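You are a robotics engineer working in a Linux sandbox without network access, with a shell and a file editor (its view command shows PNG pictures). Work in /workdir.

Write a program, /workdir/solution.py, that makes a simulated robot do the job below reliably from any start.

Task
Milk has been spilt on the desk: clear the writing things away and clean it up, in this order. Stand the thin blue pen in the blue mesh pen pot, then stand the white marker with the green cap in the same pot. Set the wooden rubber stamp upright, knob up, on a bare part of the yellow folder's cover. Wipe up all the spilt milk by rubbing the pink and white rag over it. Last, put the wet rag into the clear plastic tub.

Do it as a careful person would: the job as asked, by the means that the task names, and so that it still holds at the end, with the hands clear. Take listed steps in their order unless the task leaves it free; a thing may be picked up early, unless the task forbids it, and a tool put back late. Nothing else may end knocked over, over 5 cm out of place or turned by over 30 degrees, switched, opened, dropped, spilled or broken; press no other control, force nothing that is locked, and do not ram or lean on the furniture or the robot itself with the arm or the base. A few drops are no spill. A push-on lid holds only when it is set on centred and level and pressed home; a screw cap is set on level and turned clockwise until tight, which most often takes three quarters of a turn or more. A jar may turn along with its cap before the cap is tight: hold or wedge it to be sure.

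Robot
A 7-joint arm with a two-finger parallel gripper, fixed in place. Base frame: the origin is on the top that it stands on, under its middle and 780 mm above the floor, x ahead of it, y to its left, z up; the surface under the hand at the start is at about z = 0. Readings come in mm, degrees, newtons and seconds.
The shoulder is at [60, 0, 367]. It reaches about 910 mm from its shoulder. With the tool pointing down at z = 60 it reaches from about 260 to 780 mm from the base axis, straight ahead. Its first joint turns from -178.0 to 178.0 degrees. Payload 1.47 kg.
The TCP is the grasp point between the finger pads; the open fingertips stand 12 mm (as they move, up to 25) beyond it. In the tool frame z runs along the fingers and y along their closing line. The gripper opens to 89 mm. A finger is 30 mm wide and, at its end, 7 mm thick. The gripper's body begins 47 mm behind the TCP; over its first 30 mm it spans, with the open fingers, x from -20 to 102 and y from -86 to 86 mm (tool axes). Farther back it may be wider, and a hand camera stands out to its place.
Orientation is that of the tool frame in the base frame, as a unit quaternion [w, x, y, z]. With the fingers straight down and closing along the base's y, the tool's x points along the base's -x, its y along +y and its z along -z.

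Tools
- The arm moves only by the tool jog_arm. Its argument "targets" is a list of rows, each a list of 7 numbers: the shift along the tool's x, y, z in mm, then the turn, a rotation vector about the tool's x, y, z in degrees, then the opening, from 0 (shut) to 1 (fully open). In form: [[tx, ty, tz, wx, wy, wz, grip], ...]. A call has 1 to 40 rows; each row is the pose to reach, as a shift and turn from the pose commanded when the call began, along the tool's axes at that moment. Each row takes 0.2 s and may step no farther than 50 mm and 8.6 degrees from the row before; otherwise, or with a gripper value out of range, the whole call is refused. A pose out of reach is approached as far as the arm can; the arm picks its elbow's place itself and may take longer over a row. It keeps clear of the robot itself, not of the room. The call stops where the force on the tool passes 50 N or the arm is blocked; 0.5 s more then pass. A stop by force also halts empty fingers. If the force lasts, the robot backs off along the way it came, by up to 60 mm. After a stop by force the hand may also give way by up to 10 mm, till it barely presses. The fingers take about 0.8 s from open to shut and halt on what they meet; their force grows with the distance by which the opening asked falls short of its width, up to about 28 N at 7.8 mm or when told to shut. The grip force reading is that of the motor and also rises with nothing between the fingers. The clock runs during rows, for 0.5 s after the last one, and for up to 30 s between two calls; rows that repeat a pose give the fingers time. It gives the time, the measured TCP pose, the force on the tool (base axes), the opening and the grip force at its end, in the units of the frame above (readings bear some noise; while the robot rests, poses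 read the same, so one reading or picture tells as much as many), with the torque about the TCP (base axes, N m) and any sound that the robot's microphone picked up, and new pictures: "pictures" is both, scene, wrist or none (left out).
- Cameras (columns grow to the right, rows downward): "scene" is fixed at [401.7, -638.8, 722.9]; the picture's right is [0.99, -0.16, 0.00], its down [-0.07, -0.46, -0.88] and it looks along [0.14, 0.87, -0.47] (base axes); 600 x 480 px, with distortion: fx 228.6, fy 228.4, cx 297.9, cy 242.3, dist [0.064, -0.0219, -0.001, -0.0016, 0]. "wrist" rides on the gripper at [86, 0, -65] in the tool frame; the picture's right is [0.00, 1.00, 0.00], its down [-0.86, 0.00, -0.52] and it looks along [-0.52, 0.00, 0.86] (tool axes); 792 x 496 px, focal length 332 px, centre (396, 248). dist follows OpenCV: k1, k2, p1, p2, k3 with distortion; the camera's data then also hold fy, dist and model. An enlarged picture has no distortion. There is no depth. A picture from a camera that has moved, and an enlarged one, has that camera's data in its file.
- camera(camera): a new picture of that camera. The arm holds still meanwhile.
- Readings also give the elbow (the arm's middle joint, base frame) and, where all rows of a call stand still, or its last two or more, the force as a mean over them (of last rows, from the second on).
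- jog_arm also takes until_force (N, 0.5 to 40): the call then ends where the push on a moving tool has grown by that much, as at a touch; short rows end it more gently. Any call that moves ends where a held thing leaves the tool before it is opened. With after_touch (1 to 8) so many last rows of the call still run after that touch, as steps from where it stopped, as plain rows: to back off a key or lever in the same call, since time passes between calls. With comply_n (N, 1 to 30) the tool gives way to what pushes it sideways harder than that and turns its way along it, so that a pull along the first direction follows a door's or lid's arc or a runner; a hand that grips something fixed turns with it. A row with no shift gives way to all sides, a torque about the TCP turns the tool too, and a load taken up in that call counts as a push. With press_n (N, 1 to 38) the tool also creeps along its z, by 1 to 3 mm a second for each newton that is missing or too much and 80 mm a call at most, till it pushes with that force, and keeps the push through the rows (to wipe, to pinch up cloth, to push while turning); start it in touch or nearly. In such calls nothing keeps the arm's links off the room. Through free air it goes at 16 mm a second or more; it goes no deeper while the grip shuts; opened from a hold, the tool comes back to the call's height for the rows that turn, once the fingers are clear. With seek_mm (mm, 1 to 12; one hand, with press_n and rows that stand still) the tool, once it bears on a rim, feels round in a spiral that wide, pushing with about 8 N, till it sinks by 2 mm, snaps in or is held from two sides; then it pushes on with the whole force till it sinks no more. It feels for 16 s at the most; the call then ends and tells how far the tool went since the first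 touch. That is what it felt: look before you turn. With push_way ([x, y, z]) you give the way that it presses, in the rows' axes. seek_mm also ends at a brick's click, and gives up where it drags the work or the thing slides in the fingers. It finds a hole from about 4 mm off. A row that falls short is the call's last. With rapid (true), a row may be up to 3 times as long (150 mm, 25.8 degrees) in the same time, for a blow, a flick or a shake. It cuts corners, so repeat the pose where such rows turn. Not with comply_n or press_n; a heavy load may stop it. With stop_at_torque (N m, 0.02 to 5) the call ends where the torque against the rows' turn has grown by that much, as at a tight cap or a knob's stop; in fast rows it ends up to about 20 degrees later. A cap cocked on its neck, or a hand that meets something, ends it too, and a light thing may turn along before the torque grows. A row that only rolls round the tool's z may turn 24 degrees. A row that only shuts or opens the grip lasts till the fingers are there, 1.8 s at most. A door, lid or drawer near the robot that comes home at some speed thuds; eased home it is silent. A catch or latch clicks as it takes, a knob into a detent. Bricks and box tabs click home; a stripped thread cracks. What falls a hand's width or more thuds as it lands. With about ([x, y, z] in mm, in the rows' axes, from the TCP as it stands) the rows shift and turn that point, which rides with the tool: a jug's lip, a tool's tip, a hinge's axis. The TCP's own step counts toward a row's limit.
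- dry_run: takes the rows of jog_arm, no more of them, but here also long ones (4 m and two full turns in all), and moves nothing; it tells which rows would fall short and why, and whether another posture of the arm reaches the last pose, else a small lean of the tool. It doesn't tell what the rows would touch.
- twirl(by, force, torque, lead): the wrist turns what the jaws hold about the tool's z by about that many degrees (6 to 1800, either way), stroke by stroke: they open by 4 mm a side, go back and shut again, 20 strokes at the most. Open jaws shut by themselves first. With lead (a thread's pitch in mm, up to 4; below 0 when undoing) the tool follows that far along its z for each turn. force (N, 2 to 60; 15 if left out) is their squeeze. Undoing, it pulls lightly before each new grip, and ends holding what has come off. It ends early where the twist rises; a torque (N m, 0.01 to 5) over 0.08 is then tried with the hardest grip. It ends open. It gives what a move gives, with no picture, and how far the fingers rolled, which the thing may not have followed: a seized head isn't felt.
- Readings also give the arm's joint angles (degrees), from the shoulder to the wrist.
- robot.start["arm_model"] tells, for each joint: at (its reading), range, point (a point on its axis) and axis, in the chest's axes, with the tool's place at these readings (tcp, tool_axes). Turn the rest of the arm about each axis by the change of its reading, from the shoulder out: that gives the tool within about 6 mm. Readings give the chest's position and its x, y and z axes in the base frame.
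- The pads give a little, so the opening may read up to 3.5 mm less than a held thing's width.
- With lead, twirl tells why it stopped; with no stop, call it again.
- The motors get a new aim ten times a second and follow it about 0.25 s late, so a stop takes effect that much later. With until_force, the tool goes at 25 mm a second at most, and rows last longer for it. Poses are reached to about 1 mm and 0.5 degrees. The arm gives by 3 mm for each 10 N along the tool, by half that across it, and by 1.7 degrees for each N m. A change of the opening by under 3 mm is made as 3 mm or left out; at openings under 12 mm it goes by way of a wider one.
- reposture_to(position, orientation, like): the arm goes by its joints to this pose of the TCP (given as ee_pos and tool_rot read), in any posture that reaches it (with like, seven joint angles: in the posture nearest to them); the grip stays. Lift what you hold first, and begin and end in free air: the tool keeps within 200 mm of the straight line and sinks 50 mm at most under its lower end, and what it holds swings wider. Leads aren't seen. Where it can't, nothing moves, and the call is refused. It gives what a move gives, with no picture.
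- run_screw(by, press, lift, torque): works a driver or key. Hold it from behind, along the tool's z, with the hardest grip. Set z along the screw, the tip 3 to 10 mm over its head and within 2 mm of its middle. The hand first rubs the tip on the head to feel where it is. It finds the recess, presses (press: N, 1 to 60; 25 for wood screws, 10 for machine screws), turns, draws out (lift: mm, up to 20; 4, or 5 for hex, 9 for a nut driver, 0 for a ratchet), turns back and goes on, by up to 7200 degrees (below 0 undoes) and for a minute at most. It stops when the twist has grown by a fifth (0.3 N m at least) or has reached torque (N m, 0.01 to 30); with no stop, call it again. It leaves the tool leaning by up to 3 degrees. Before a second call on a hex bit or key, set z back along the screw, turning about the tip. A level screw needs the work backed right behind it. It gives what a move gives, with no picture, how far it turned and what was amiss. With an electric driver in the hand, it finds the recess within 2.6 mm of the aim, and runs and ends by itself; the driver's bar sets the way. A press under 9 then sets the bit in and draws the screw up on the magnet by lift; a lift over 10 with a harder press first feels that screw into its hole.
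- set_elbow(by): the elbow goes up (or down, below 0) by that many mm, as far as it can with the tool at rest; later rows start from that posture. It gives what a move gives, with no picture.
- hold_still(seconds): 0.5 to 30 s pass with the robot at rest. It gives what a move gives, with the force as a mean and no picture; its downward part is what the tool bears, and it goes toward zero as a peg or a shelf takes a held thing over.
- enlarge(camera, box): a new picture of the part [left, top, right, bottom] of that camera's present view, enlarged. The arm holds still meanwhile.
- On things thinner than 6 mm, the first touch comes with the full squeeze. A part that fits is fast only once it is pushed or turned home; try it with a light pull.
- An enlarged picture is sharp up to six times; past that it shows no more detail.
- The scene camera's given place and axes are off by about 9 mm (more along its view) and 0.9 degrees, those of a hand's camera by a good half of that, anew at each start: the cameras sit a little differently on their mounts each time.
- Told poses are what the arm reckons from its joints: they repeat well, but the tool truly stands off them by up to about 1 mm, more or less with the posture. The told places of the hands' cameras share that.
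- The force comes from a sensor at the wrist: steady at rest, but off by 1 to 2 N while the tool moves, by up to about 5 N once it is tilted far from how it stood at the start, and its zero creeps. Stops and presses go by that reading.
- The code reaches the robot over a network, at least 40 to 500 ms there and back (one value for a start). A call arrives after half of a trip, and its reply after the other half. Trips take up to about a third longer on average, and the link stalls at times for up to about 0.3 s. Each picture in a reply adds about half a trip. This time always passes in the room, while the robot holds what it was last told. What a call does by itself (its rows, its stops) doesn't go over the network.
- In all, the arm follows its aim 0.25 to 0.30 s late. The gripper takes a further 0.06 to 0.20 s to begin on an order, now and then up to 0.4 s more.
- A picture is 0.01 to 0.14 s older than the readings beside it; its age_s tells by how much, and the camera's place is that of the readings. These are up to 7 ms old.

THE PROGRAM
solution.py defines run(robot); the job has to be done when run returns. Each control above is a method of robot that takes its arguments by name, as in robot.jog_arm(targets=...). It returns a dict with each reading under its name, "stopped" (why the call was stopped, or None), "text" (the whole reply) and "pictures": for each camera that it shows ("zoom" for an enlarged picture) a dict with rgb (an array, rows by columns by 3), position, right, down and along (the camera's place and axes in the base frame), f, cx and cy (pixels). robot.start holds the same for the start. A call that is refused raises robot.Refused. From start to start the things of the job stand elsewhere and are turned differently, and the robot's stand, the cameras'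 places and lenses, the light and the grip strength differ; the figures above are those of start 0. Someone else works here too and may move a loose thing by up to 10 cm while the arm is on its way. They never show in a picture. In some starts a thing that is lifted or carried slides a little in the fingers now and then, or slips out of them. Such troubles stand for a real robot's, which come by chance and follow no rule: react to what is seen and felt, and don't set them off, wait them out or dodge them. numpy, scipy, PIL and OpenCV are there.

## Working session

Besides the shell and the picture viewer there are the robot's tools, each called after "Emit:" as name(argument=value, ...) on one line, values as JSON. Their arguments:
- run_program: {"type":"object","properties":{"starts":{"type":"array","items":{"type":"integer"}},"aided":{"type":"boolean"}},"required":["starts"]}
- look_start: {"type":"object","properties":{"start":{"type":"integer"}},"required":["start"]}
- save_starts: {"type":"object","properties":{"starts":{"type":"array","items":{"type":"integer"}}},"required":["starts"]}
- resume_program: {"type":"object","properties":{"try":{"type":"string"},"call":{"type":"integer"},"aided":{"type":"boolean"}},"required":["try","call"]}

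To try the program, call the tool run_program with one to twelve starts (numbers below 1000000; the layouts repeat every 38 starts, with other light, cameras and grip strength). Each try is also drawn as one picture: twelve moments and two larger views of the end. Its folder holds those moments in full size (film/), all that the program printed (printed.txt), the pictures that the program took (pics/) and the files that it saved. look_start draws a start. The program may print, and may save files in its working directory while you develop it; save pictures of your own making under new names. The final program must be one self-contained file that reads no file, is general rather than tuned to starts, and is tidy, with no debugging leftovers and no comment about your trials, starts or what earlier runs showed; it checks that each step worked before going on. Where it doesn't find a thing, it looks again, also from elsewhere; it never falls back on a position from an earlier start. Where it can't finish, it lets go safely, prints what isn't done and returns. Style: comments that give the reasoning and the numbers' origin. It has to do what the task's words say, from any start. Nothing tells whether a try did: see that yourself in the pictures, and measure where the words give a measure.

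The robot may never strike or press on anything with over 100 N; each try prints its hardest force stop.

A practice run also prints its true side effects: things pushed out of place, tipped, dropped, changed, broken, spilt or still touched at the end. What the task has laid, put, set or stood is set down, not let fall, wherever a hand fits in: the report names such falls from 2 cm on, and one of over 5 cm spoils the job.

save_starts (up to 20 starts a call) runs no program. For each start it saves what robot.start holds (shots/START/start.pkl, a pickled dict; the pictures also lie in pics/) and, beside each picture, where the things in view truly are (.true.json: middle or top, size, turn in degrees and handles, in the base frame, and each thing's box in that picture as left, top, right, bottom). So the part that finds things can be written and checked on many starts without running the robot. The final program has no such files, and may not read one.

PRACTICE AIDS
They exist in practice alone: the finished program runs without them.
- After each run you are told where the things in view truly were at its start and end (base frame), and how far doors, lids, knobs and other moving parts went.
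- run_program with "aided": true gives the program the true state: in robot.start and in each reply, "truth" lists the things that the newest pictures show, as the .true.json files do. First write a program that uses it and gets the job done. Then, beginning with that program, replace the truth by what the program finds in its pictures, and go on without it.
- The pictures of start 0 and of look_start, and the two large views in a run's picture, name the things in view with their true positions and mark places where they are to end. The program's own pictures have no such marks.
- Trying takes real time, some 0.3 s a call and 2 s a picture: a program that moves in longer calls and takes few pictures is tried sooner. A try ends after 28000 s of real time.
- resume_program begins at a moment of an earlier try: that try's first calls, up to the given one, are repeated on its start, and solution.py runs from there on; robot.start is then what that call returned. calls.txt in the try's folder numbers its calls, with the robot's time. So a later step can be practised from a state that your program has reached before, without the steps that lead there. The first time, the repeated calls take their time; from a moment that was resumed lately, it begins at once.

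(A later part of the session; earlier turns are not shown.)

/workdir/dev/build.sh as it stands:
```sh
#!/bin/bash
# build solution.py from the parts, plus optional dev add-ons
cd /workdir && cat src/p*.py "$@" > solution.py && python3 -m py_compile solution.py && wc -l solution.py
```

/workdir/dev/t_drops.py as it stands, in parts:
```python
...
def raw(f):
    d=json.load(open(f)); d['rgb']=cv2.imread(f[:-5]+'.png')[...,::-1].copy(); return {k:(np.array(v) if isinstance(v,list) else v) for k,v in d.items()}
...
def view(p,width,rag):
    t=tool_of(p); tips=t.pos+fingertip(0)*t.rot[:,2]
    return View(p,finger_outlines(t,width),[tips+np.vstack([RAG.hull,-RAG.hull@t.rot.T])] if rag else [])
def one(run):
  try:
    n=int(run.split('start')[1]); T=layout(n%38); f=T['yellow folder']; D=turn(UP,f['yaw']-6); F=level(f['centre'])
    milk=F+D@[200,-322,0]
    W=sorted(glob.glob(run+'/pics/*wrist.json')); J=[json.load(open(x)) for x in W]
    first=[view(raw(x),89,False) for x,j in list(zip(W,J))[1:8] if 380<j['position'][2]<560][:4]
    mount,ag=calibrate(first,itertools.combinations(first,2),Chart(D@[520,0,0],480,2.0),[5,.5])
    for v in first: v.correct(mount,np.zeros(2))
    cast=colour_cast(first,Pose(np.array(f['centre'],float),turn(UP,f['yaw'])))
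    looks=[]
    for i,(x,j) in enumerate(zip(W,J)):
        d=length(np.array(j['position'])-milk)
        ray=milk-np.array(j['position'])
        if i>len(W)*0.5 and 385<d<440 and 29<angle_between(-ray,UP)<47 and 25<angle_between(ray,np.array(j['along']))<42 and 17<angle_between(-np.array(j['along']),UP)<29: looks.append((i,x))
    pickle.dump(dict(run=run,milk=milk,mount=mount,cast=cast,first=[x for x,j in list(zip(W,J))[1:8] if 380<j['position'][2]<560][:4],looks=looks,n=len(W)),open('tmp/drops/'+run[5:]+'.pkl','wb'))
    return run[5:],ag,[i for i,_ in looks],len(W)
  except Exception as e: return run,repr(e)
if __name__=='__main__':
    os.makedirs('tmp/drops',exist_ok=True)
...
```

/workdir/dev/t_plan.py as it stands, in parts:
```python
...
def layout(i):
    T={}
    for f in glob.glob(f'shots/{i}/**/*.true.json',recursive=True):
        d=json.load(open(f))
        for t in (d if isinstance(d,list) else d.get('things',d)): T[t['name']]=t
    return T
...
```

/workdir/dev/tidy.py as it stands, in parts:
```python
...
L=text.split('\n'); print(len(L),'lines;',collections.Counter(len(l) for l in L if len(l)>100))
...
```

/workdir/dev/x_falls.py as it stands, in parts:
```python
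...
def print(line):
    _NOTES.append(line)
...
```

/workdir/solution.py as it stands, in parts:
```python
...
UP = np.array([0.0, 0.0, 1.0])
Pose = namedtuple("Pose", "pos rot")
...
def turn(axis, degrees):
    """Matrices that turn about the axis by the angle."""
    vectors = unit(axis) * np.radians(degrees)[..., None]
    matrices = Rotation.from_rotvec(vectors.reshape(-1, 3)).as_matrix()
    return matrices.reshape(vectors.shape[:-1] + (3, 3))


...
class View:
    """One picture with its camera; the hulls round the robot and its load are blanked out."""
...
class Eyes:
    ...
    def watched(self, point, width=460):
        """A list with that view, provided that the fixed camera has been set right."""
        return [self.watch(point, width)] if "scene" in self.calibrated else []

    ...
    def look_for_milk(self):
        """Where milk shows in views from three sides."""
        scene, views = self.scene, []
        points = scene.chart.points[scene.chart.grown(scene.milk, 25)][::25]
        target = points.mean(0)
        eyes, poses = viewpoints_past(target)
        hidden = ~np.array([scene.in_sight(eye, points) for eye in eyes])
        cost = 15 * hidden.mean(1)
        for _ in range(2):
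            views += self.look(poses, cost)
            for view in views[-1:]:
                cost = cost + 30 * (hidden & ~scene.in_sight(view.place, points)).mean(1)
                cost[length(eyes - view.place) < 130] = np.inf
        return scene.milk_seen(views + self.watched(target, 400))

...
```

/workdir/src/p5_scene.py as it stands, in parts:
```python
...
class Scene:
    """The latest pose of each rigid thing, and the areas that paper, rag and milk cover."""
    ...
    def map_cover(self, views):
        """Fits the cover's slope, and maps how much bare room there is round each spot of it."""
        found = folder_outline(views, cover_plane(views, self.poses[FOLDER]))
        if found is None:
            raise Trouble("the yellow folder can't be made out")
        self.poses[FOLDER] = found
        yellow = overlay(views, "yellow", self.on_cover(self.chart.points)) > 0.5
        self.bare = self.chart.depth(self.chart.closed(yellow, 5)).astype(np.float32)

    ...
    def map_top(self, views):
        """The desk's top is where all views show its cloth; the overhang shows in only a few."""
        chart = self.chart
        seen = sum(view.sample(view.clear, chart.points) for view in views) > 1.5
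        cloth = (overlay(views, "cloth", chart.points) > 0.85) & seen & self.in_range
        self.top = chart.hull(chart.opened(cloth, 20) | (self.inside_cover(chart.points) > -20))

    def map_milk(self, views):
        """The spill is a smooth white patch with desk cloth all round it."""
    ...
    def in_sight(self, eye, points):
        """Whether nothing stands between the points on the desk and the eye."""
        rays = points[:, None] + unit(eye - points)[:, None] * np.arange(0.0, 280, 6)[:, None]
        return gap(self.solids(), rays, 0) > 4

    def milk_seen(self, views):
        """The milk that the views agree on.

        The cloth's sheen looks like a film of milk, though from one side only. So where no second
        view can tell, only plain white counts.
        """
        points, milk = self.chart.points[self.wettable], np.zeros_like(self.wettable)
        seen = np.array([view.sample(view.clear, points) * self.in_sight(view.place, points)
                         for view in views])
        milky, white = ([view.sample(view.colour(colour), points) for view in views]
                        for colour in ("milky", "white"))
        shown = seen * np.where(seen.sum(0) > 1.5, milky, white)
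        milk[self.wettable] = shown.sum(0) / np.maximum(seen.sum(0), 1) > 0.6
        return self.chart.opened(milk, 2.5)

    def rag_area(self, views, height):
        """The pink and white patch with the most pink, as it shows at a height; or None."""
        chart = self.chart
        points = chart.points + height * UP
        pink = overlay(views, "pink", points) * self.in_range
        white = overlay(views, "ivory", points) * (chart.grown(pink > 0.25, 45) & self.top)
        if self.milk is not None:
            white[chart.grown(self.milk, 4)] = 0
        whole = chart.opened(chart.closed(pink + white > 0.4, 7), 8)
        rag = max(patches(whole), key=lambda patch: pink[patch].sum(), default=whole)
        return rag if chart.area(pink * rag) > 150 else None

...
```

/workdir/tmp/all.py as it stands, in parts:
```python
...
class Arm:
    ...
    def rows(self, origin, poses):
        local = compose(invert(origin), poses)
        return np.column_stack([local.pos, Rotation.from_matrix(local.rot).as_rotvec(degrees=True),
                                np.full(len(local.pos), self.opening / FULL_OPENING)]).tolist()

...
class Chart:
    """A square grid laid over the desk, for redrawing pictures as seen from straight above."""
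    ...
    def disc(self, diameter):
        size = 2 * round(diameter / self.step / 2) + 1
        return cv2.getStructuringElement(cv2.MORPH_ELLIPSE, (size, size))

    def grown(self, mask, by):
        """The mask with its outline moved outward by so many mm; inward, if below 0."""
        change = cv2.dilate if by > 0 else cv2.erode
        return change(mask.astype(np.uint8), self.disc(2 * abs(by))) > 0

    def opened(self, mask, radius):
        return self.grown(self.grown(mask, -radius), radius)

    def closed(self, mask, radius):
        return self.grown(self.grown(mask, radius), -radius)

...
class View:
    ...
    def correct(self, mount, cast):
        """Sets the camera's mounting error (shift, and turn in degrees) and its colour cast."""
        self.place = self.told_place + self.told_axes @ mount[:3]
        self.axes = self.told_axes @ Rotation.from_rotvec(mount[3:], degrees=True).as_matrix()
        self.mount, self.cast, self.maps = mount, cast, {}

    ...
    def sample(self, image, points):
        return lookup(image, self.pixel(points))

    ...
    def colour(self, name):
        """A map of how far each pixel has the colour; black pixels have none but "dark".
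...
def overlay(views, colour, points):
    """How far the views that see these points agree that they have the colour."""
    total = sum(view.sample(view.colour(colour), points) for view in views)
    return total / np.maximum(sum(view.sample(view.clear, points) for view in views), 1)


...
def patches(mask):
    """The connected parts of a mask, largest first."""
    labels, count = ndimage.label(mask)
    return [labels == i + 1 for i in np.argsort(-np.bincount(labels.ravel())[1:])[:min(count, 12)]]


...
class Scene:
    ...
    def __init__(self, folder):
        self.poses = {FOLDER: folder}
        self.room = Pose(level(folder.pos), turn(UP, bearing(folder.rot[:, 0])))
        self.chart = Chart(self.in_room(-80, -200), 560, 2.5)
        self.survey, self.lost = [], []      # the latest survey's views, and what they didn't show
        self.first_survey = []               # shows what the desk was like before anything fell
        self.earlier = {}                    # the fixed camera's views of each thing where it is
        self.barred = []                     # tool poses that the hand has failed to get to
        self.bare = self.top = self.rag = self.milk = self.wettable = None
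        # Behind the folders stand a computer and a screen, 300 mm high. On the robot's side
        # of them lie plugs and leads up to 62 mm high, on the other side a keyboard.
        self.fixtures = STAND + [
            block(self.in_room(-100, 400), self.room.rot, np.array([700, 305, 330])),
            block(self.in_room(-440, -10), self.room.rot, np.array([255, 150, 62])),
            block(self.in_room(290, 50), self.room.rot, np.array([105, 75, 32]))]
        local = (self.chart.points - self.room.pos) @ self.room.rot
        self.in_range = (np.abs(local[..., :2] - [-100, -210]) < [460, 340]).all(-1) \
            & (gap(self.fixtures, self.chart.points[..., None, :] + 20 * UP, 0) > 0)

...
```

```bash
cd /workdir && sed -i "s/385<d<440 and 29<angle_between(-ray,UP)<47 and 25<angle_between(ray,np.array(j\['along'\]))<42 and 17<angle_between(-np.array(j\['along'\]),UP)<29/392<d<428 and 30<angle_between(-ray,UP)<45 and 26<angle_between(ray,np.array(j['along']))<39 and 8.5<angle_between(-np.array(j['along']),UP)<20/" dev/t_drops.py && rm tmp/drops/* && OMP_NUM_THREADS=1 python dev/t_drops.py '04[89]_*' '05[0125]_*' '06*' > tmp/drops.txt; grep -c . tmp/drops.txt
cat > dev/t_drops2.py <<'E'
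# fine top views of the last two milk looks, for trying drop detectors
import sys; sys.path.insert(0,'dev')
from t_drops import *
def load(path):
    d=pickle.load(open(path,'rb')); L=d['looks']
    if len(L)<2: return None
    first=[view(raw(x),89,False) for x in d['first']]; last=[view(raw(x),3.6,True) for _,x in L[-2:]]
    for v in first+last: v.correct(d['mount'],d['cast'])
    return d,first,last
def one2(path):
    r=load(path)
    if r is None: return None
    d,first,last=r; ch=Chart(d['milk'],140,1.0)
    white=overlay(first,'white',ch.points)>.5; cloth=overlay(first,'cloth',ch.points)>.5
    patch=max(patches(ch.opened(white,14)),key=lambda p:p[100:180,100:180].sum()); patch=ch.grown(patch,25)&white
    wettable=ch.grown(patch,70)&ch.closed(cloth|patch,12)
    out=dict(name=os.path.basename(path)[:-4],patch=patch,wettable=wettable,
      rgb=[v.sample(v.rgb,ch.points) for v in last],clear=[v.sample(v.clear,ch.points) for v in last],
      milky=[v.sample(v.colour('milky'),ch.points) for v in last],
      logs=[v.sample(v.logs,ch.points)-np.array([*v.cast,0],np.float32) for v in last],
      milky0=overlay(first,'milky',ch.points))
    return out
if __name__=='__main__':
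    with Pool(2) as p: R=[r for r in p.map(one2,sorted(glob.glob('tmp/drops/*.pkl'))) if r]
    pickle.dump(R,open('tmp/dropsall.pkl','wb')); print(len(R))
    ch=Chart(np.zeros(3),140,1.0); rows=[]
    for r in R:
        both=(np.minimum(*r['clear'])>.99)&r['wettable']
        m=(np.minimum(*r['milky'])>.4)&both
        a=sorted([int(p.sum()) for p in patches(m)])[::-1][:3]
        rows.append((a,r['name'],round(both[ch.grown(r['patch'],25)].mean(),2)))
    for x in sorted(rows,reverse=True)[:30]: print(x)
    print(np.percentile([x[2] for x in rows],[0,10,50]))
E
OMP_NUM_THREADS=1 python dev/t_drops2.py
```

```text
88
71
([7], '063_start5120', np.float64(1.0))
([], '063_start5121', np.float64(0.98))
([], '063_start5119', np.float64(0.98))
([], '063_start5118', np.float64(0.99))
([], '063_start5117', np.float64(1.0))
([], '063_start5116', np.float64(0.93))
([], '063_start5115', np.float64(1.0))
([], '063_start5114', np.float64(0.98))
([], '063_start5113', np.float64(0.98))
([], '063_start5112', np.float64(0.96))
([], '062_start5111', np.float64(0.96))
([], '062_start5110', np.float64(0.99))
([], '062_start5109', np.float64(0.93))
([], '062_start5108', np.float64(0.97))
([], '062_start5107', np.float64(0.98))
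([], '062_start5106', np.float64(0.98))
([], '062_start5105', np.float64(0.97))
([], '062_start5104', np.float64(0.93))
([], '062_start5103', np.float64(0.98))
([], '062_start5102', np.float64(0.97))
([], '061_start5098', np.float64(1.0))
([], '061_start5093', np.float64(0.99))
([], '061_start5084', np.float64(0.98))
([], '061_start5072', np.float64(0.98))
([], '060_start5101', np.float64(0.99))
([], '060_start5100', np.float64(0.98))
([], '060_start5099', np.float64(1.0))
([], '060_start5097', np.float64(0.96))
([], '060_start5096', np.float64(1.0))
([], '060_start5095', np.float64(0.99))
[0.89 0.93 0.98]
```

```bash
cd /workdir && python - <<'E'
import sys; sys.path.insert(0,'dev')
from t_drops import *
R=pickle.load(open('tmp/dropsall.pkl','rb')); ch=Chart(np.zeros(3),140,1.0)
def table(title,fn):
    rows=[]
    for r in R:
        both=(np.minimum(*r['clear'])>.99)&r['wettable']
        m=fn(r)&both
        a=sorted([int(p.sum()) for p in patches(m)])[::-1][:3]
        if a: rows.append((a,r['name'][9:]))
    print(title,len(rows),sorted(rows,reverse=True)[:12])
for t in (.05,.2,.4,.6): table(f'min>{t}',lambda r:np.minimum(*r['milky'])>t)
dil=lambda m:cv2.dilate(m,ch.disc(2))
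for t in (.2,.4,.6): table(f'dil>{t}',lambda r:np.minimum(*map(dil,r['milky']))>t)
for y in (.19,.21,.23): table(f'yellow<{y}',lambda r:(np.maximum(r['logs'][0][...,1],r['logs'][1][...,1])<y))
table('single',lambda r:(np.maximum(*r['milky'])>.5))
r=[r for r in R if '5120' in r['name']][0]
m=np.minimum(*r['milky']); i,j=np.unravel_index((m*r['wettable']).argmax(),m.shape)
np.set_printoptions(precision=2,suppress=True,linewidth=150)
for k in (0,1): print(r['logs'][k][i-4:i+5,j-4:j+5,1]); print(r['milky'][k][i-3:i+4,j-3:j+4])
E
```

```text
min>0.05 3 [([18], '5120'), ([1, 1], '5115'), ([1], '5071')]
min>0.2 1 [([13], '5120')]
min>0.4 1 [([7], '5120')]
min>0.6 1 [([6], '5120')]
dil>0.2 1 [([27], '5120')]
dil>0.4 1 [([18], '5120')]
dil>0.6 1 [([16], '5120')]
yellow<0.19 13 [([184, 15, 12], '5104'), ([182, 10, 7], '5066'), ([173, 83, 44], '5115'), ([27, 3], '5074'), ([18], '5071'), ([17], '5118'), ([12], '5120'), ([11], '5109'), ([5, 4, 2], '5112'), ([3], '5105'), ([2, 2, 2], '5101'), ([1], '5103')]
yellow<0.21 22 [([674, 23, 13], '5105'), ([498, 11], '5104'), ([397, 10, 8], '5066'), ([317, 131, 16], '5115'), ([105, 8, 3], '5118'), ([84], '5074'), ([46, 17, 14], '5106'), ([30, 16, 14], '5101'), ([25], '5071'), ([19, 12, 10], '5112'), ([14, 3], '5067'), ([14], '5120')]
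yellow<0.23 42 [([1625, 310, 125], '5105'), ([1031, 36, 32], '5106'), ([738, 13, 10], '5067'), ([677, 85, 37], '5101'), ([647], '5104'), ([602], '5066'), ([378, 219, 99], '5115'), ([218, 177, 56], '5118'), ([196, 24, 18], '5083'), ([130, 1], '5074'), ([105, 1, 1], '5112'), ([78, 11, 10], '5080')]
single 29 [([650, 243, 132], '5114'), ([368, 169, 49], '5074'), ([250, 83, 38], '5104'), ([249, 79, 44], '5066'), ([244, 173, 134], '5112'), ([238, 121, 15], '5115'), ([118, 98], '5102'), ([117, 105, 96], '5118'), ([110, 19, 2], '5120'), ([96, 6, 5], '5082'), ([88, 14, 3], '5095'), ([80, 51, 3], '5111')]
[[0.42 0.39 0.35 0.31 0.28 0.26 0.25 0.25 0.26]
 [0.39 0.34 0.3  0.26 0.22 0.2  0.2  0.21 0.25]
 [0.36 0.31 0.25 0.21 0.18 0.16 0.17 0.19 0.23]
 [0.35 0.29 0.22 0.18 0.15 0.14 0.15 0.19 0.23]
 [0.35 0.28 0.22 0.17 0.14 0.13 0.15 0.18 0.24]
 [0.37 0.31 0.24 0.18 0.15 0.14 0.15 0.2  0.26]
 [0.41 0.34 0.27 0.22 0.18 0.16 0.18 0.23 0.29]
 [0.45 0.39 0.32 0.27 0.23 0.21 0.23 0.27 0.33]
 [0.48 0.43 0.38 0.32 0.29 0.27 0.3  0.33 0.38]]
[[0.   0.   0.   0.   0.1  0.09 0.  ]
 [0.   0.   0.15 0.43 0.55 0.43 0.08]
 [0.   0.   0.36 0.76 0.93 0.75 0.31]
 [0.   0.07 0.41 0.98 1.   0.8  0.26]
 [0.   0.05 0.33 0.75 0.92 0.73 0.21]
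 [0.   0.   0.13 0.29 0.61 0.33 0.03]
 [0.   0.   0.   0.04 0.   0.   0.  ]]
[[0.39 0.35 0.32 0.3  0.29 0.29 0.29 0.3  0.3 ]
 [0.32 0.28 0.25 0.23 0.23 0.24 0.27 0.29 0.31]
 [0.27 0.22 0.19 0.17 0.17 0.19 0.24 0.28 0.32]
 [0.24 0.18 0.16 0.14 0.14 0.16 0.21 0.29 0.34]
 [0.24 0.18 0.14 0.13 0.12 0.15 0.21 0.29 0.36]
 [0.25 0.18 0.14 0.13 0.13 0.16 0.22 0.3  0.37]
 [0.27 0.21 0.17 0.15 0.15 0.18 0.24 0.32 0.39]
 [0.33 0.26 0.22 0.18 0.19 0.23 0.29 0.36 0.42]
 [0.39 0.33 0.28 0.25 0.25 0.29 0.34 0.41 0.46]]
[[0.   0.   0.06 0.   0.   0.   0.  ]
 [0.06 0.26 0.37 0.39 0.22 0.   0.  ]
 [0.13 0.61 0.9  0.88 0.63 0.   0.  ]
 [0.36 0.89 1.   1.   0.73 0.17 0.  ]
 [0.16 0.96 0.98 1.   0.63 0.11 0.  ]
 [0.   0.48 0.78 0.67 0.23 0.02 0.  ]
 [0.   0.08 0.15 0.23 0.08 0.   0.  ]]
```

```bash
cd /workdir && python - <<'E'
p='src/p5_scene.py'; s=open(p).read()
old=s[s.index("    def milk_seen(self, views):"):s.index("    def rag_area(self, views, height):")]
new='''    def milk_seen(self, close, far):
        """The milk that the views agree on.

        The cloth's sheen looks like a film of milk, though from one side only. So where no second
        view can tell, only plain white counts.
        """
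        views, points = close + far, self.chart.points[self.wettable]
        milk, drops = np.zeros((2, *self.wettable.shape), bool)
        seen = np.array([view.sample(view.clear, points) * self.in_sight(view.place, points)
                         for view in views])
        milky, white = ([view.sample(view.colour(colour), points) for view in views]
                        for colour in ("milky", "white"))
        shown = seen * np.where(seen.sum(0) > 1.5, milky, white)
        milk[self.wettable] = shown.sum(0) / np.maximum(seen.sum(0), 1) > 0.6
        # A drop under 7 mm across is a few blurred pixels; it counts if two close views show it.
        drops[self.wettable] = ((seen * milky)[:len(close)] > 0.3).sum(0) >= 2
        return self.chart.opened(milk, 2.5) | drops

'''
open(p,'w').write(s.replace(old,new))
import glob
for p in glob.glob('src/p*.py'):
    s=open(p).read()
    if "scene.milk_seen(views + self.watched(target, 400))" in s:
        open(p,'w').write(s.replace("scene.milk_seen(views + self.watched(target, 400))","scene.milk_seen(views, self.watched(target, 400))")); print(p)
E
bash dev/build.sh; diff solution.py bak/solution_v10.py; grep -n "milk_seen" solution.py; python dev/tidy.py | tail -3; awk 'length>100' solution.py | wc -l
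cat > dev/t_drops3.py <<'E'
# the built milk_seen on the cached looks, with the program's own chart and wettable area
import sys; sys.path.insert(0,'dev'); sys.path.insert(0,'.')
from t_drops2 import *
import solution as S
def one3(path):
    d=pickle.load(open(path,'rb')); L=d['looks']
    if len(L)<2: return None
    def v_(x,w,rag):
        p=raw(x); o=view(p,w,rag); v=S.View(p,o.robot,o.load); v.correct(d['mount'],d['cast']); return v
    first=[v_(x,89,False) for x in d['first']]
    n=int(d['run'].split('start')[1]); f=layout(n%38)['yellow folder']
    sc=S.Scene(S.Pose(np.array(f['centre'],float),turn(UP,f['yaw']))); sc.map_cover(first); sc.map_top(first); sc.map_milk(first)
    if sc.milk is None: return d['run'][5:],'no milk'
    sc.in_sight=lambda eye,points:np.ones(len(points),bool)
    out=[]
    for k in range(len(L)%2,len(L),2):
        vs=[v_(x,3.6,True) for _,x in L[k:k+2]]
        out.append(int(sc.milk_seen(vs,[]).sum()))
    sc.milk_seen(vs[:1],[]); sc.milk_seen([],vs[:1])
    return d['run'][5:].replace('_start',' '),out
with Pool(2) as p: R=[r for r in p.map(one3,sorted(glob.glob('tmp/drops/*.pkl'))) if r]
print(len(R),'with something at the last look:',[r for r in R if r[1][-1]]); print([r for r in R if any(0<x<300 for x in r[1][:-1])])
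E
OMP_NUM_THREADS=1 python dev/t_drops3.py
```

```text
src/p7_eyes.py
2573 solution.py
1550c1550
<     def milk_seen(self, close, far):
---
>     def milk_seen(self, views):
1556,1557c1556
<         views, points = close + far, self.chart.points[self.wettable]
<         milk, drops = np.zeros((2, *self.wettable.shape), bool)
---
>         points, milk = self.chart.points[self.wettable], np.zeros_like(self.wettable)
1564,1566c1563
<         # A drop under 7 mm across is a few blurred pixels; it counts if two close views show it.
<         drops[self.wettable] = ((seen * milky)[:len(close)] > 0.3).sum(0) >= 2
<         return self.chart.opened(milk, 2.5) | drops
---
>         return self.chart.opened(milk, 2.5)
2029c2026
<         return scene.milk_seen(views, self.watched(target, 400))
---
>         return scene.milk_seen(views + self.watched(target, 400))
1550:    def milk_seen(self, close, far):
2029:        return scene.milk_seen(views, self.watched(target, 400))
unused arg allows path
2574 lines; Counter()
2525         """Tries a step until it has been seen to work; tells whether it did.
0
multiprocessing.pool.RemoteTraceback: 
"""
Traceback (most recent call last):
  File "/workdir/dev/t_drops3.py", line 12, in one3
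    sc=S.Scene(S.Pose(np.array(f['centre'],float),turn(UP,f['yaw']))); sc.map_cover(first); sc.map_top(first); sc.map_milk(first)
                                                                       ~~~~~~~~~~~~^^^^^^^
  File "/workdir/solution.py", line 1509, in map_cover
    raise Trouble("the yellow folder can't be made out")
solution.Trouble: the yellow folder can't be made out
"""

The above exception was the direct cause of the following exception:

Traceback (most recent call last):
  File "/workdir/dev/t_drops3.py", line 21, in <module>
    with Pool(2) as p: R=[r for r in p.map(one3,sorted(glob.glob('tmp/drops/*.pkl'))) if r]
                                     ~~~~~^^^^^^^^^^^^^^^^^^^^^^^^^^^^^^^^^^^^^^^^^^^
solution.Trouble: the yellow folder can't be made out
```

```bash
cd /workdir && sed -i "s/sc.map_cover(first); /sc.inside_cover=lambda p:np.full(p.shape[:-1],-100.0); /" dev/t_drops3.py && OMP_NUM_THREADS=1 python dev/t_drops3.py 2>&1 | tail -8
```

```text
71 with something at the last look: [('063 5120', [1583, 45, 44, 2])]
[('051 5066', [67, 0, 0, 0]), ('063 5120', [1583, 45, 44, 2])]
```

```bash
cd /workdir && cp solution.py bak/solution_v11.py && cp -r src bak/src18 && md5sum solution.py
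```

```text
b6baedac000bf41f25ba5fa4f85437f7  solution.py
```

Emit:
run_program(starts=[5120,5158,5122,5123,5124,5125,5126,5127,5128,5129,5130,5131])

```text
start 5120: the program ran to its end; ended at 741 s after 436 calls; force stops 0; side effects: none; picture: runs/064_start5120/film.png
truly, at the start (base frame, mm): pen middle [569.0, 435.0, 5.0], turned -153.0 degrees; pen pot middle [405.0, 432.0, 49.0], turned -59.0 degrees; marker pen middle [262.0, 453.0, 9.0], turned -143.0 degrees; rubber stamp middle [163.0, 158.0, 39.0], turned 51.0 degrees; yellow folder middle [129.0, 653.0, 25.0], turned 51.0 degrees; pink rag middle [423.0, 732.0, 8.0], its own corners [[434.0, 628.0, 1.0], [486.0, 748.0, 1.0], [421.0, 840.0, 5.0], [313.0, 733.0, 1.0]], 46% lying open; clear tub middle [281.0, 270.0, 30.0], turned -10.0 degrees
truly, at the end (base frame, mm): pen middle [405.0, 424.0, 62.0], turned 135.0 degrees; pen pot middle [403.0, 431.0, 49.0], turned -58.0 degrees; marker pen middle [423.0, 429.0, 70.0], turned -66.0 degrees; rubber stamp middle [244.0, 686.0, 61.0], turned 29.0 degrees; yellow folder middle [129.0, 653.0, 25.0], turned 51.0 degrees; pink rag middle [286.0, 259.0, 24.0], its own corners [[298.0, 231.0, 5.0], [310.0, 238.0, 6.0], [243.0, 302.0, 6.0], [243.0, 229.0, 5.0]], 16% lying open; clear tub middle [281.0, 270.0, 30.0], turned -10.0 degrees; near power lead middle [7.0, 341.0, 6.0]; near lead plug middle [6.0, 372.0, 20.0], turned 170.0 degrees; crumpled plastic bag middle [11.0, 359.0, 4.0], its own corners [[0.0, 223.0, 6.0], [127.0, 365.0, 0.0], [26.0, 493.0, 1.0], [-115.0, 350.0, 0.0]], 81% lying open; video lead middle [98.0, 533.0, 4.0]; near lead connector middle [-51.0, 379.0, 9.0], turned -39.0 degrees; near video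 lead plug middle [-12.0, 464.0, 8.0], turned -53.0 degrees; top paper sheet middle [104.0, 583.0, 26.0], its own corners [[124.0, 440.0, 14.0], [248.0, 593.0, 16.0], [84.0, 725.0, 37.0], [-40.0, 573.0, 36.0]], 100% lying open; bottom paper sheet middle [106.0, 583.0, 25.0], its own corners [[121.0, 440.0, 14.0], [250.0, 587.0, 15.0], [91.0, 726.0, 36.0], [-38.0, 578.0, 35.0]], 100% lying open; middle paper sheet middle [102.0, 583.0, 26.0], its own corners [[127.0, 441.0, 14.0], [246.0, 597.0, 17.0], [78.0, 725.0, 37.0], [-41.0, 569.0, 35.0]], 100% lying open
truly, parts that move: computer power button slides from 0 (shut) to 2 (open) mm: -0 at the start, -0 to -0 on the way, -0 at the end; lower blue folder cover turns from 0 (shut) to 178 (open) degrees: -0 at the start, -0 to -0 on the way, -0 at the end; upper blue folder cover turns from 0 (shut) to 178 (open) degrees: -0 at the start, -0 to -0 on the way, -0 at the end; yellow folder cover turns from 0 (shut) to 178 (open) degrees: -0 at the start, -0 to -0 on the way, -0 at the end; left key slides from 0 (shut) to 3 (open) mm: -0 at the start, -0 to -0 on the way, -0 at the end; down key slides from 0 (shut) to 3 (open) mm: -0 at the start, -0 to -0 on the way, -0 at the end; right shift key slides from 0 (shut) to 3 (open) mm: -0 at the start, -0 to -0 on the way, -0 at the end; enter key slides from 0 (shut) to 3 (open) mm: -0 at the start, -0 to -0 on the way, -0 at the end
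Trying again: the marker doesn't touch down where it should
Trying again: the marker doesn't touch down where it should
Trying again: the marker has to be taken anew
Trying again: the stamp is no longer where it was
The job is done.

start 5158: the program ran to its end; ended at 511 s after 326 calls; force stops 0; side effects: none; picture: runs/064_start5158/film.png
truly, at the start (base frame, mm): pen middle [569.0, 435.0, 5.0], turned -153.0 degrees; pen pot middle [405.0, 432.0, 49.0], turned -59.0 degrees; marker pen middle [262.0, 453.0, 9.0], turned -143.0 degrees; rubber stamp middle [163.0, 158.0, 39.0], turned 51.0 degrees; yellow folder middle [129.0, 653.0, 25.0], turned 51.0 degrees; pink rag middle [423.0, 732.0, 8.0], its own corners [[434.0, 628.0, 1.0], [486.0, 748.0, 1.0], [421.0, 840.0, 5.0], [313.0, 733.0, 1.0]], 46% lying open; clear tub middle [281.0, 270.0, 30.0], turned -10.0 degrees; top paper sheet middle [104.0, 583.0, 26.0], its own corners [[124.0, 440.0, 14.0], [248.0, 593.0, 16.0], [84.0, 725.0, 37.0], [-40.0, 573.0, 35.0]], 100% lying open; bottom paper sheet middle [106.0, 583.0, 25.0], its own corners [[121.0, 440.0, 14.0], [250.0, 588.0, 15.0], [91.0, 726.0, 36.0], [-38.0, 579.0, 35.0]], 100% lying open; middle paper sheet middle [102.0, 583.0, 26.0], its own corners [[127.0, 441.0, 14.0], [246.0, 597.0, 17.0], [78.0, 725.0, 37.0], [-41.0, 569.0, 35.0]], 100% lying open; upper blue folder cover middle [153.0, 633.0, 21.0], turned to -0.0 degrees (shut 0.0, open 178.0); lower blue folder cover middle [169.0, 627.0, 16.0], turned to -0.0 degrees (shut 0.0, open 178.0); upper blue folder middle [154.0, 632.0, 19.0], turned 49.0 degrees; video lead middle [98.0, 533.0, 4.0]; lower blue folder middle [169.0, 626.0, 14.0], turned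 49.0 degrees; yellow folder cover middle [129.0, 653.0, 27.0], turned to -0.0 degrees (shut 0.0, open 178.0)
truly, at the end (base frame, mm): pen middle [405.0, 424.0, 62.0], turned 139.0 degrees; pen pot middle [405.0, 432.0, 49.0], turned -59.0 degrees; marker pen middle [395.0, 436.0, 66.0], turned -147.0 degrees; rubber stamp middle [249.0, 681.0, 61.0], turned -7.0 degrees; yellow folder middle [129.0, 653.0, 25.0], turned 51.0 degrees; pink rag middle [270.0, 254.0, 21.0], its own corners [[288.0, 199.0, 6.0], [309.0, 230.0, 6.0], [277.0, 266.0, 5.0], [263.0, 243.0, 5.0]], 16% lying open; clear tub middle [282.0, 270.0, 30.0], turned -10.0 degrees; near power lead middle [7.0, 341.0, 6.0]; near lead plug middle [6.0, 372.0, 20.0], turned 170.0 degrees; crumpled plastic bag middle [11.0, 359.0, 4.0], its own corners [[0.0, 225.0, 7.0], [127.0, 365.0, 0.0], [26.0, 492.0, 1.0], [-114.0, 350.0, 0.0]], 80% lying open; video lead middle [98.0, 533.0, 4.0]; near lead connector middle [-51.0, 379.0, 9.0], turned -39.0 degrees; near video lead plug middle [-12.0, 464.0, 8.0], turned -53.0 degrees; top paper sheet middle [104.0, 583.0, 26.0], its own corners [[124.0, 440.0, 14.0], [248.0, 593.0, 16.0], [84.0, 725.0, 37.0], [-40.0, 573.0, 35.0]], 100% lying open; bottom paper sheet middle [106.0, 583.0, 25.0], its own corners [[121.0, 440.0, 14.0], [250.0, 587.0, 15.0], [91.0, 726.0, 36.0], [-38.0, 579.0, 35.0]], 100% lying open; middle paper sheet middle [102.0, 583.0, 26.0], its own corners [[127.0, 441.0, 14.0], [246.0, 597.0, 17.0], [78.0, 725.0, 37.0], [-41.0, 569.0, 35.0]], 100% lying open
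truly, parts that move: upper blue folder cover turns from 0 (shut) to 178 (open) degrees: -0 at the start, -0 to -0 on the way, -0 at the end; lower blue folder cover turns from 0 (shut) to 178 (open) degrees: -0 at the start, -0 to -0 on the way, -0 at the end; yellow folder cover turns from 0 (shut) to 178 (open) degrees: -0 at the start, -0 to -0 on the way, -0 at the end; computer power button slides from 0 (shut) to 2 (open) mm: -0 at the start, -0 to -0 on the way, -0 at the end; up key slides from 0 (shut) to 3 (open) mm: -0 at the start, -0 to -0 on the way, -0 at the end; right key slides from 0 (shut) to 3 (open) mm: -0 at the start, -0 to -0 on the way, -0 at the end; left key slides from 0 (shut) to 3 (open) mm: -0 at the start, -0 to -0 on the way, -0 at the end; down key slides from 0 (shut) to 3 (open) mm: -0 at the start, -0 to -0 on the way, -0 at the end
Trying again: the arm was stopped: stopped in row 10: the held thing left the tool; the commanded pose is now the measured one
The job is done.

start 5122: the program ran to its end; ended at 623 s after 335 calls; force stops 0; side effects: none; picture: runs/064_start5122/film.png
truly, at the start (base frame, mm): pen middle [784.0, -108.0, 5.0], turned 165.0 degrees; pen pot middle [464.0, -85.0, 49.0], turned -176.0 degrees; marker pen middle [623.0, 33.0, 9.0], turned -61.0 degrees; rubber stamp middle [220.0, 71.0, 39.0], turned -45.0 degrees; yellow folder middle [553.0, 370.0, 25.0], turned 6.0 degrees; pink rag middle [817.0, 219.0, 8.0], its own corners [[751.0, 137.0, 1.0], [873.0, 185.0, 1.0], [892.0, 296.0, 5.0], [740.0, 297.0, 1.0]], 46% lying open; clear tub middle [450.0, 70.0, 30.0], turned 0.0 degrees; near lead plug middle [267.0, 259.0, 20.0], turned 125.0 degrees; near power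 lead middle [246.0, 236.0, 6.0]; crumpled plastic bag middle [262.0, 246.0, 4.0], its own corners [[159.0, 159.0, 7.0], [348.0, 169.0, 0.0], [366.0, 330.0, 1.0], [166.0, 328.0, 0.0]], 80% lying open; near lead connector middle [232.0, 304.0, 9.0], turned -84.0 degrees; near video lead plug middle [319.0, 337.0, 8.0], turned -98.0 degrees; small bubble wrap scrap middle [205.0, 315.0, 18.0], its own corners [[190.0, 261.0, 10.0], [258.0, 296.0, 29.0], [219.0, 368.0, 7.0], [152.0, 331.0, 3.0]], 95% lying open; video lead middle [446.0, 307.0, 4.0]; top paper sheet middle [485.0, 339.0, 26.0], its own corners [[399.0, 224.0, 14.0], [594.0, 244.0, 16.0], [572.0, 454.0, 37.0], [377.0, 433.0, 35.0]], 100% lying open; far lead connector middle [351.0, 349.0, 9.0], turned -92.0 degrees
truly, at the end (base frame, mm): pen middle [464.0, -112.0, 73.0], turned -75.0 degrees; pen pot middle [464.0, -85.0, 49.0], turned -176.0 degrees; marker pen middle [456.0, -89.0, 65.0], turned -103.0 degrees; rubber stamp middle [672.0, 310.0, 61.0], turned 81.0 degrees; yellow folder middle [553.0, 370.0, 25.0], turned 6.0 degrees; pink rag middle [457.0, 70.0, 20.0], its own corners [[422.0, 62.0, 5.0], [434.0, 34.0, 5.0], [460.0, 64.0, 5.0], [498.0, 77.0, 5.0]], 18% lying open; clear tub middle [450.0, 70.0, 30.0], turned 0.0 degrees; near power lead middle [246.0, 236.0, 6.0]; near lead plug middle [267.0, 259.0, 20.0], turned 125.0 degrees; crumpled plastic bag middle [262.0, 246.0, 4.0], its own corners [[159.0, 159.0, 7.0], [348.0, 169.0, 0.0], [366.0, 330.0, 1.0], [166.0, 328.0, 0.0]], 80% lying open; video lead middle [446.0, 307.0, 4.0]; near lead connector middle [232.0, 304.0, 9.0], turned -84.0 degrees; near video lead plug middle [319.0, 337.0, 8.0], turned -98.0 degrees; top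 paper sheet middle [486.0, 339.0, 26.0], its own corners [[399.0, 224.0, 14.0], [594.0, 244.0, 16.0], [572.0, 454.0, 37.0], [377.0, 433.0, 36.0]], 100% lying open; bottom paper sheet middle [487.0, 337.0, 25.0], its own corners [[396.0, 226.0, 14.0], [592.0, 239.0, 15.0], [578.0, 449.0, 36.0], [382.0, 436.0, 35.0]], 100% lying open; middle paper sheet middle [485.0, 340.0, 26.0], its own corners [[402.0, 222.0, 14.0], [596.0, 248.0, 17.0], [567.0, 457.0, 37.0], [373.0, 431.0, 35.0]], 100% lying open
truly, parts that move: computer power button slides from 0 (shut) to 2 (open) mm: -0 at the start, -0 to -0 on the way, -0 at the end; lower blue folder cover turns from 0 (shut) to 178 (open) degrees: -0 at the start, -0 to -0 on the way, -0 at the end; upper blue folder cover turns from 0 (shut) to 178 (open) degrees: -0 at the start, -0 to -0 on the way, -0 at the end; yellow folder cover turns from 0 (shut) to 178 (open) degrees: -0 at the start, -0 to -0 on the way, -0 at the end; number pad zero key slides from 0 (shut) to 3 (open) mm: -0 at the start, -0 to -0 on the way, -0 at the end; right key slides from 0 (shut) to 3 (open) mm: -0 at the start, -0 to -0 on the way, -0 at the end; down key slides from 0 (shut) to 3 (open) mm: -0 at the start, -0 to -0 on the way, -0 at the end; left key slides from 0 (shut) to 3 (open) mm: -0 at the start, -0 to -0 on the way, -0 at the end
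Trying again: the arm was stopped: stopped in row 8: the held thing left the tool; the commanded pose is now the measured one
Trying again: the arm was stopped: stopped in row 1: the held thing left the tool; the commanded pose is now the measured one
The job is done.

start 5123: the program ran to its end; ended at 445 s after 285 calls; force stops 0; side effects: none; picture: runs/064_start5123/film.png
truly, at the start (base frame, mm): pen middle [441.0, -549.0, 5.0], turned 118.0 degrees; pen pot middle [284.0, -420.0, 49.0], turned -118.0 degrees; marker pen middle [462.0, -384.0, 9.0], turned 70.0 degrees; rubber stamp middle [185.0, -145.0, 39.0], turned -166.0 degrees; yellow folder middle [653.0, -129.0, 25.0], turned -39.0 degrees; pink rag middle [732.0, -422.0, 8.0], its own corners [[628.0, -434.0, 1.0], [748.0, -486.0, 1.0], [840.0, -421.0, 5.0], [733.0, -313.0, 1.0]], 46% lying open; clear tub middle [352.0, -271.0, 30.0], turned -125.0 degrees; near power lead middle [341.0, -7.0, 6.0]; near lead plug middle [372.0, -6.0, 20.0], turned 80.0 degrees; crumpled plastic bag middle [359.0, -11.0, 4.0], its own corners [[225.0, 0.0, 7.0], [365.0, -126.0, 0.0], [492.0, -26.0, 1.0], [350.0, 114.0, 0.0]], 80% lying open; video lead middle [533.0, -98.0, 4.0]; top paper sheet middle [583.0, -104.0, 26.0], its own corners [[440.0, -124.0, 14.0], [593.0, -247.0, 16.0], [725.0, -83.0, 37.0], [573.0, 40.0, 35.0]], 100% lying open; bottom paper sheet middle [583.0, -105.0, 25.0], its own corners [[440.0, -120.0, 14.0], [588.0, -249.0, 15.0], [726.0, -90.0, 36.0], [579.0, 39.0, 35.0]], 100% lying open; middle paper sheet middle [583.0, -102.0, 26.0], its own corners [[441.0, -127.0, 14.0], [597.0, -245.0, 17.0], [725.0, -77.0, 37.0], [569.0, 41.0, 35.0]], 100% lying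 open; near lead connector middle [379.0, 52.0, 9.0], turned -129.0 degrees; near video lead plug middle [464.0, 13.0, 8.0], turned -143.0 degrees
truly, at the end (base frame, mm): pen middle [270.0, -441.0, 73.0], turned -136.0 degrees; pen pot middle [284.0, -420.0, 49.0], turned -118.0 degrees; marker pen middle [301.0, -412.0, 72.0], turned 45.0 degrees; rubber stamp middle [677.0, -240.0, 61.0], turned -17.0 degrees; yellow folder middle [653.0, -129.0, 25.0], turned -39.0 degrees; pink rag middle [335.0, -273.0, 23.0], its own corners [[295.0, -288.0, 5.0], [333.0, -261.0, 7.0], [383.0, -264.0, 5.0], [345.0, -241.0, 6.0]], 15% lying open; clear tub middle [352.0, -271.0, 30.0], turned -125.0 degrees; near power lead middle [341.0, -7.0, 6.0]; near lead plug middle [372.0, -6.0, 20.0], turned 80.0 degrees; crumpled plastic bag middle [359.0, -11.0, 4.0], its own corners [[225.0, 0.0, 7.0], [365.0, -126.0, 0.0], [492.0, -26.0, 1.0], [350.0, 114.0, 0.0]], 80% lying open; video lead middle [533.0, -98.0, 4.0]; near lead connector middle [379.0, 52.0, 9.0], turned -129.0 degrees; near video lead plug middle [464.0, 13.0, 8.0], turned -143.0 degrees; top paper sheet middle [583.0, -104.0, 26.0], its own corners [[440.0, -124.0, 14.0], [593.0, -247.0, 16.0], [725.0, -83.0, 37.0], [573.0, 40.0, 35.0]], 100% lying open; bottom paper sheet middle [583.0, -105.0, 25.0], its own corners [[440.0, -121.0, 14.0], [587.0, -249.0, 15.0], [726.0, -90.0, 36.0], [578.0, 38.0, 35.0]], 100% lying open; middle paper sheet middle [583.0, -102.0, 26.0], its own corners [[441.0, -127.0, 14.0], [597.0, -245.0, 17.0], [725.0, -77.0, 37.0], [569.0, 41.0, 35.0]], 100% lying open
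truly, parts that move: computer power button slides from 0 (shut) to 2 (open) mm: -0 at the start, -0 to -0 on the way, -0 at the end; lower blue folder cover turns from 0 (shut) to 178 (open) degrees: -0 at the start, -0 to -0 on the way, -0 at the end; upper blue folder cover turns from 0 (shut) to 178 (open) degrees: -0 at the start, -0 to -0 on the way, -0 at the end; yellow folder cover turns from 0 (shut) to 178 (open) degrees: -0 at the start, -0 to -0 on the way, -0 at the end; left key slides from 0 (shut) to 3 (open) mm: -0 at the start, -0 to -0 on the way, -0 at the end; down key slides from 0 (shut) to 3 (open) mm: -0 at the start, -0 to -0 on the way, -0 at the end; right ctrl key slides from 0 (shut) to 3 (open) mm: -0 at the start, -0 to 0.2 on the way, 0 at the end; right shift key slides from 0 (shut) to 3 (open) mm: -0 at the start, -0 to -0 on the way, -0 at the end
The job is done.

start 5124: the program ran to its end; ended at 599 s after 393 calls; force stops 0; side effects: none; picture: runs/064_start5124/film.png
truly, at the start (base frame, mm): pen middle [720.0, -67.0, 5.0], turned 145.0 degrees; pen pot middle [553.0, 7.0, 49.0], turned 159.0 degrees; marker pen middle [555.0, 95.0, 9.0], turned 0.0 degrees; rubber stamp middle [292.0, -84.0, 39.0], turned 85.0 degrees; yellow folder middle [503.0, 370.0, 25.0], turned 6.0 degrees; pink rag middle [767.0, 219.0, 8.0], its own corners [[701.0, 137.0, 1.0], [823.0, 185.0, 1.0], [842.0, 296.0, 5.0], [690.0, 297.0, 1.0]], 46% lying open; clear tub middle [355.0, 42.0, 30.0], turned -71.0 degrees
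truly, at the end (base frame, mm): pen middle [573.0, 24.0, 74.0], turned -140.0 degrees; pen pot middle [553.0, 7.0, 49.0], turned 159.0 degrees; marker pen middle [563.0, 9.0, 68.0], turned 3.0 degrees; rubber stamp middle [613.0, 307.0, 61.0], turned -37.0 degrees; yellow folder middle [503.0, 370.0, 25.0], turned 6.0 degrees; pink rag middle [348.0, 30.0, 22.0], its own corners [[293.0, 17.0, 5.0], [332.0, 30.0, 5.0], [382.0, 88.0, 5.0], [319.0, 33.0, 6.0]], 17% lying open; clear tub middle [355.0, 42.0, 30.0], turned -71.0 degrees; near lead plug middle [217.0, 259.0, 20.0], turned 125.0 degrees; crumpled plastic bag middle [212.0, 246.0, 4.0], its own corners [[109.0, 159.0, 7.0], [298.0, 169.0, 0.0], [316.0, 330.0, 1.0], [116.0, 328.0, 0.0]], 80% lying open; near power lead middle [196.0, 236.0, 6.0]; video lead middle [396.0, 307.0, 4.0]; top paper sheet middle [435.0, 339.0, 26.0], its own corners [[349.0, 224.0, 14.0], [544.0, 244.0, 16.0], [522.0, 454.0, 37.0], [327.0, 433.0, 36.0]], 100% lying open; bottom paper sheet middle [437.0, 338.0, 25.0], its own corners [[346.0, 226.0, 14.0], [542.0, 239.0, 15.0], [528.0, 450.0, 36.0], [332.0, 436.0, 35.0]], 100% lying open; middle paper sheet middle [435.0, 340.0, 26.0], its own corners [[352.0, 222.0, 14.0], [546.0, 248.0, 17.0], [517.0, 457.0, 37.0], [323.0, 431.0, 35.0]], 100% lying open; near video lead plug middle [269.0, 337.0, 8.0], turned -98.0 degrees; lower blue folder cover middle [512.0, 324.0, 16.0], turned to -0.0 degrees (shut 0.0, open 178.0)
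truly, parts that move: computer power button slides from 0 (shut) to 2 (open) mm: -0 at the start, -0 to -0 on the way, -0 at the end; lower blue folder cover turns from 0 (shut) to 178 (open) degrees: -0 at the start, -0 to -0 on the way, -0 at the end; upper blue folder cover turns from 0 (shut) to 178 (open) degrees: -0 at the start, -0 to -0 on the way, -0 at the end; left key slides from 0 (shut) to 3 (open) mm: -0 at the start, -0 to -0 on the way, -0 at the end; yellow folder cover turns from 0 (shut) to 178 (open) degrees: -0 at the start, -0 to -0 on the way, -0 at the end; down key slides from 0 (shut) to 3 (open) mm: -0 at the start, -0 to -0 on the way, -0 at the end; right key slides from 0 (shut) to 3 (open) mm: -0 at the start, -0 to -0 on the way, -0 at the end; right ctrl key slides from 0 (shut) to 3 (open) mm: -0 at the start, -0 to -0 on the way, 0 at the end
Trying again: the folder is no longer where it was
Trying again: the pot is nowhere to be seen
Trying again: the pot is nowhere to be seen
Trying again: the yellow folder can't be made out
Trying again: the pot is nowhere to be seen
The job is done.

start 5125: the program ran to its end; ended at 416 s after 260 calls; force stops 0; side effects: none; picture: runs/064_start5125/film.png
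truly, at the start (base frame, mm): pen middle [564.0, 53.0, 5.0], turned -95.0 degrees; pen pot middle [455.0, -100.0, 49.0], turned 98.0 degrees; marker pen middle [667.0, 132.0, 9.0], turned -170.0 degrees; rubber stamp middle [262.0, 73.0, 39.0], turned 111.0 degrees; yellow folder middle [553.0, 370.0, 25.0], turned 6.0 degrees; pink rag middle [817.0, 219.0, 8.0], its own corners [[751.0, 137.0, 1.0], [873.0, 185.0, 1.0], [892.0, 296.0, 5.0], [740.0, 297.0, 1.0]], 46% lying open; clear tub middle [452.0, 59.0, 30.0], turned 5.0 degrees; computer case middle [275.0, 544.0, 145.0], turned -5.0 degrees; small bubble wrap scrap middle [205.0, 315.0, 18.0], its own corners [[190.0, 261.0, 10.0], [258.0, 296.0, 29.0], [219.0, 368.0, 7.0], [152.0, 331.0, 3.0]], 95% lying open; far power lead middle [304.0, 420.0, 6.0]; far lead plug middle [325.0, 429.0, 20.0], turned 150.0 degrees; near video lead plug middle [319.0, 337.0, 8.0], turned -98.0 degrees; far lead connector middle [351.0, 349.0, 9.0], turned -92.0 degrees; near lead connector middle [232.0, 304.0, 9.0], turned -84.0 degrees; far video lead plug middle [167.0, 365.0, 7.0], turned 68.0 degrees; near lead plug middle [267.0, 259.0, 20.0], turned 125.0 degrees
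truly, at the end (base frame, mm): pen middle [439.0, -80.0, 73.0], turned -58.0 degrees; pen pot middle [455.0, -100.0, 49.0], turned 98.0 degrees; marker pen middle [463.0, -112.0, 72.0], turned -74.0 degrees; rubber stamp middle [653.0, 308.0, 61.0], turned -155.0 degrees; yellow folder middle [553.0, 370.0, 25.0], turned 6.0 degrees; pink rag middle [455.0, 51.0, 22.0], its own corners [[489.0, 28.0, 6.0], [466.0, 24.0, 6.0], [473.0, 61.0, 5.0], [422.0, 69.0, 5.0]], 15% lying open; clear tub middle [452.0, 59.0, 30.0], turned 5.0 degrees; near power lead middle [246.0, 236.0, 6.0]; near lead plug middle [267.0, 259.0, 20.0], turned 125.0 degrees; crumpled plastic bag middle [262.0, 246.0, 4.0], its own corners [[159.0, 159.0, 7.0], [348.0, 169.0, 0.0], [366.0, 330.0, 1.0], [166.0, 328.0, 0.0]], 80% lying open; video lead middle [446.0, 307.0, 4.0]; near lead connector middle [232.0, 304.0, 9.0], turned -84.0 degrees; near video lead plug middle [319.0, 337.0, 8.0], turned -98.0 degrees; top paper sheet middle [486.0, 339.0, 26.0], its own corners [[399.0, 224.0, 14.0], [594.0, 244.0, 16.0], [572.0, 454.0, 37.0], [377.0, 433.0, 35.0]], 100% lying open; middle paper sheet middle [485.0, 340.0, 26.0], its own corners [[402.0, 222.0, 14.0], [596.0, 248.0, 17.0], [567.0, 457.0, 37.0], [373.0, 431.0, 35.0]], 100% lying open; bottom paper sheet middle [487.0, 338.0, 25.0], its own corners [[396.0, 226.0, 14.0], [592.0, 239.0, 15.0], [578.0, 450.0, 36.0], [382.0, 436.0, 35.0]], 100% lying open
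truly, parts that move: computer power button slides from 0 (shut) to 2 (open) mm: -0 at the start, -0 to -0 on the way, -0 at the end; lower blue folder cover turns from 0 (shut) to 178 (open) degrees: -0 at the start, -0 to -0 on the way, -0 at the end; upper blue folder cover turns from 0 (shut) to 178 (open) degrees: -0 at the start, -0 to -0 on the way, -0 at the end; yellow folder cover turns from 0 (shut) to 178 (open) degrees: -0 at the start, -0 to -0 on the way, -0 at the end; left key slides from 0 (shut) to 3 (open) mm: -0 at the start, -0 to -0 on the way, -0 at the end; down key slides from 0 (shut) to 3 (open) mm: -0 at the start, -0 to -0 on the way, -0 at the end; right monitor screen turns from 0 (shut) to 16 (open) degrees: -0 at the start, -0 to -0 on the way, -0 at the end; right key slides from 0 (shut) to 3 (open) mm: -0 at the start, -0 to -0 on the way, -0 at the end
The job is done.

start 5126: the program ran to its end; ended at 495 s after 303 calls; force stops 0; side effects: none; picture: runs/064_start5126/film.png
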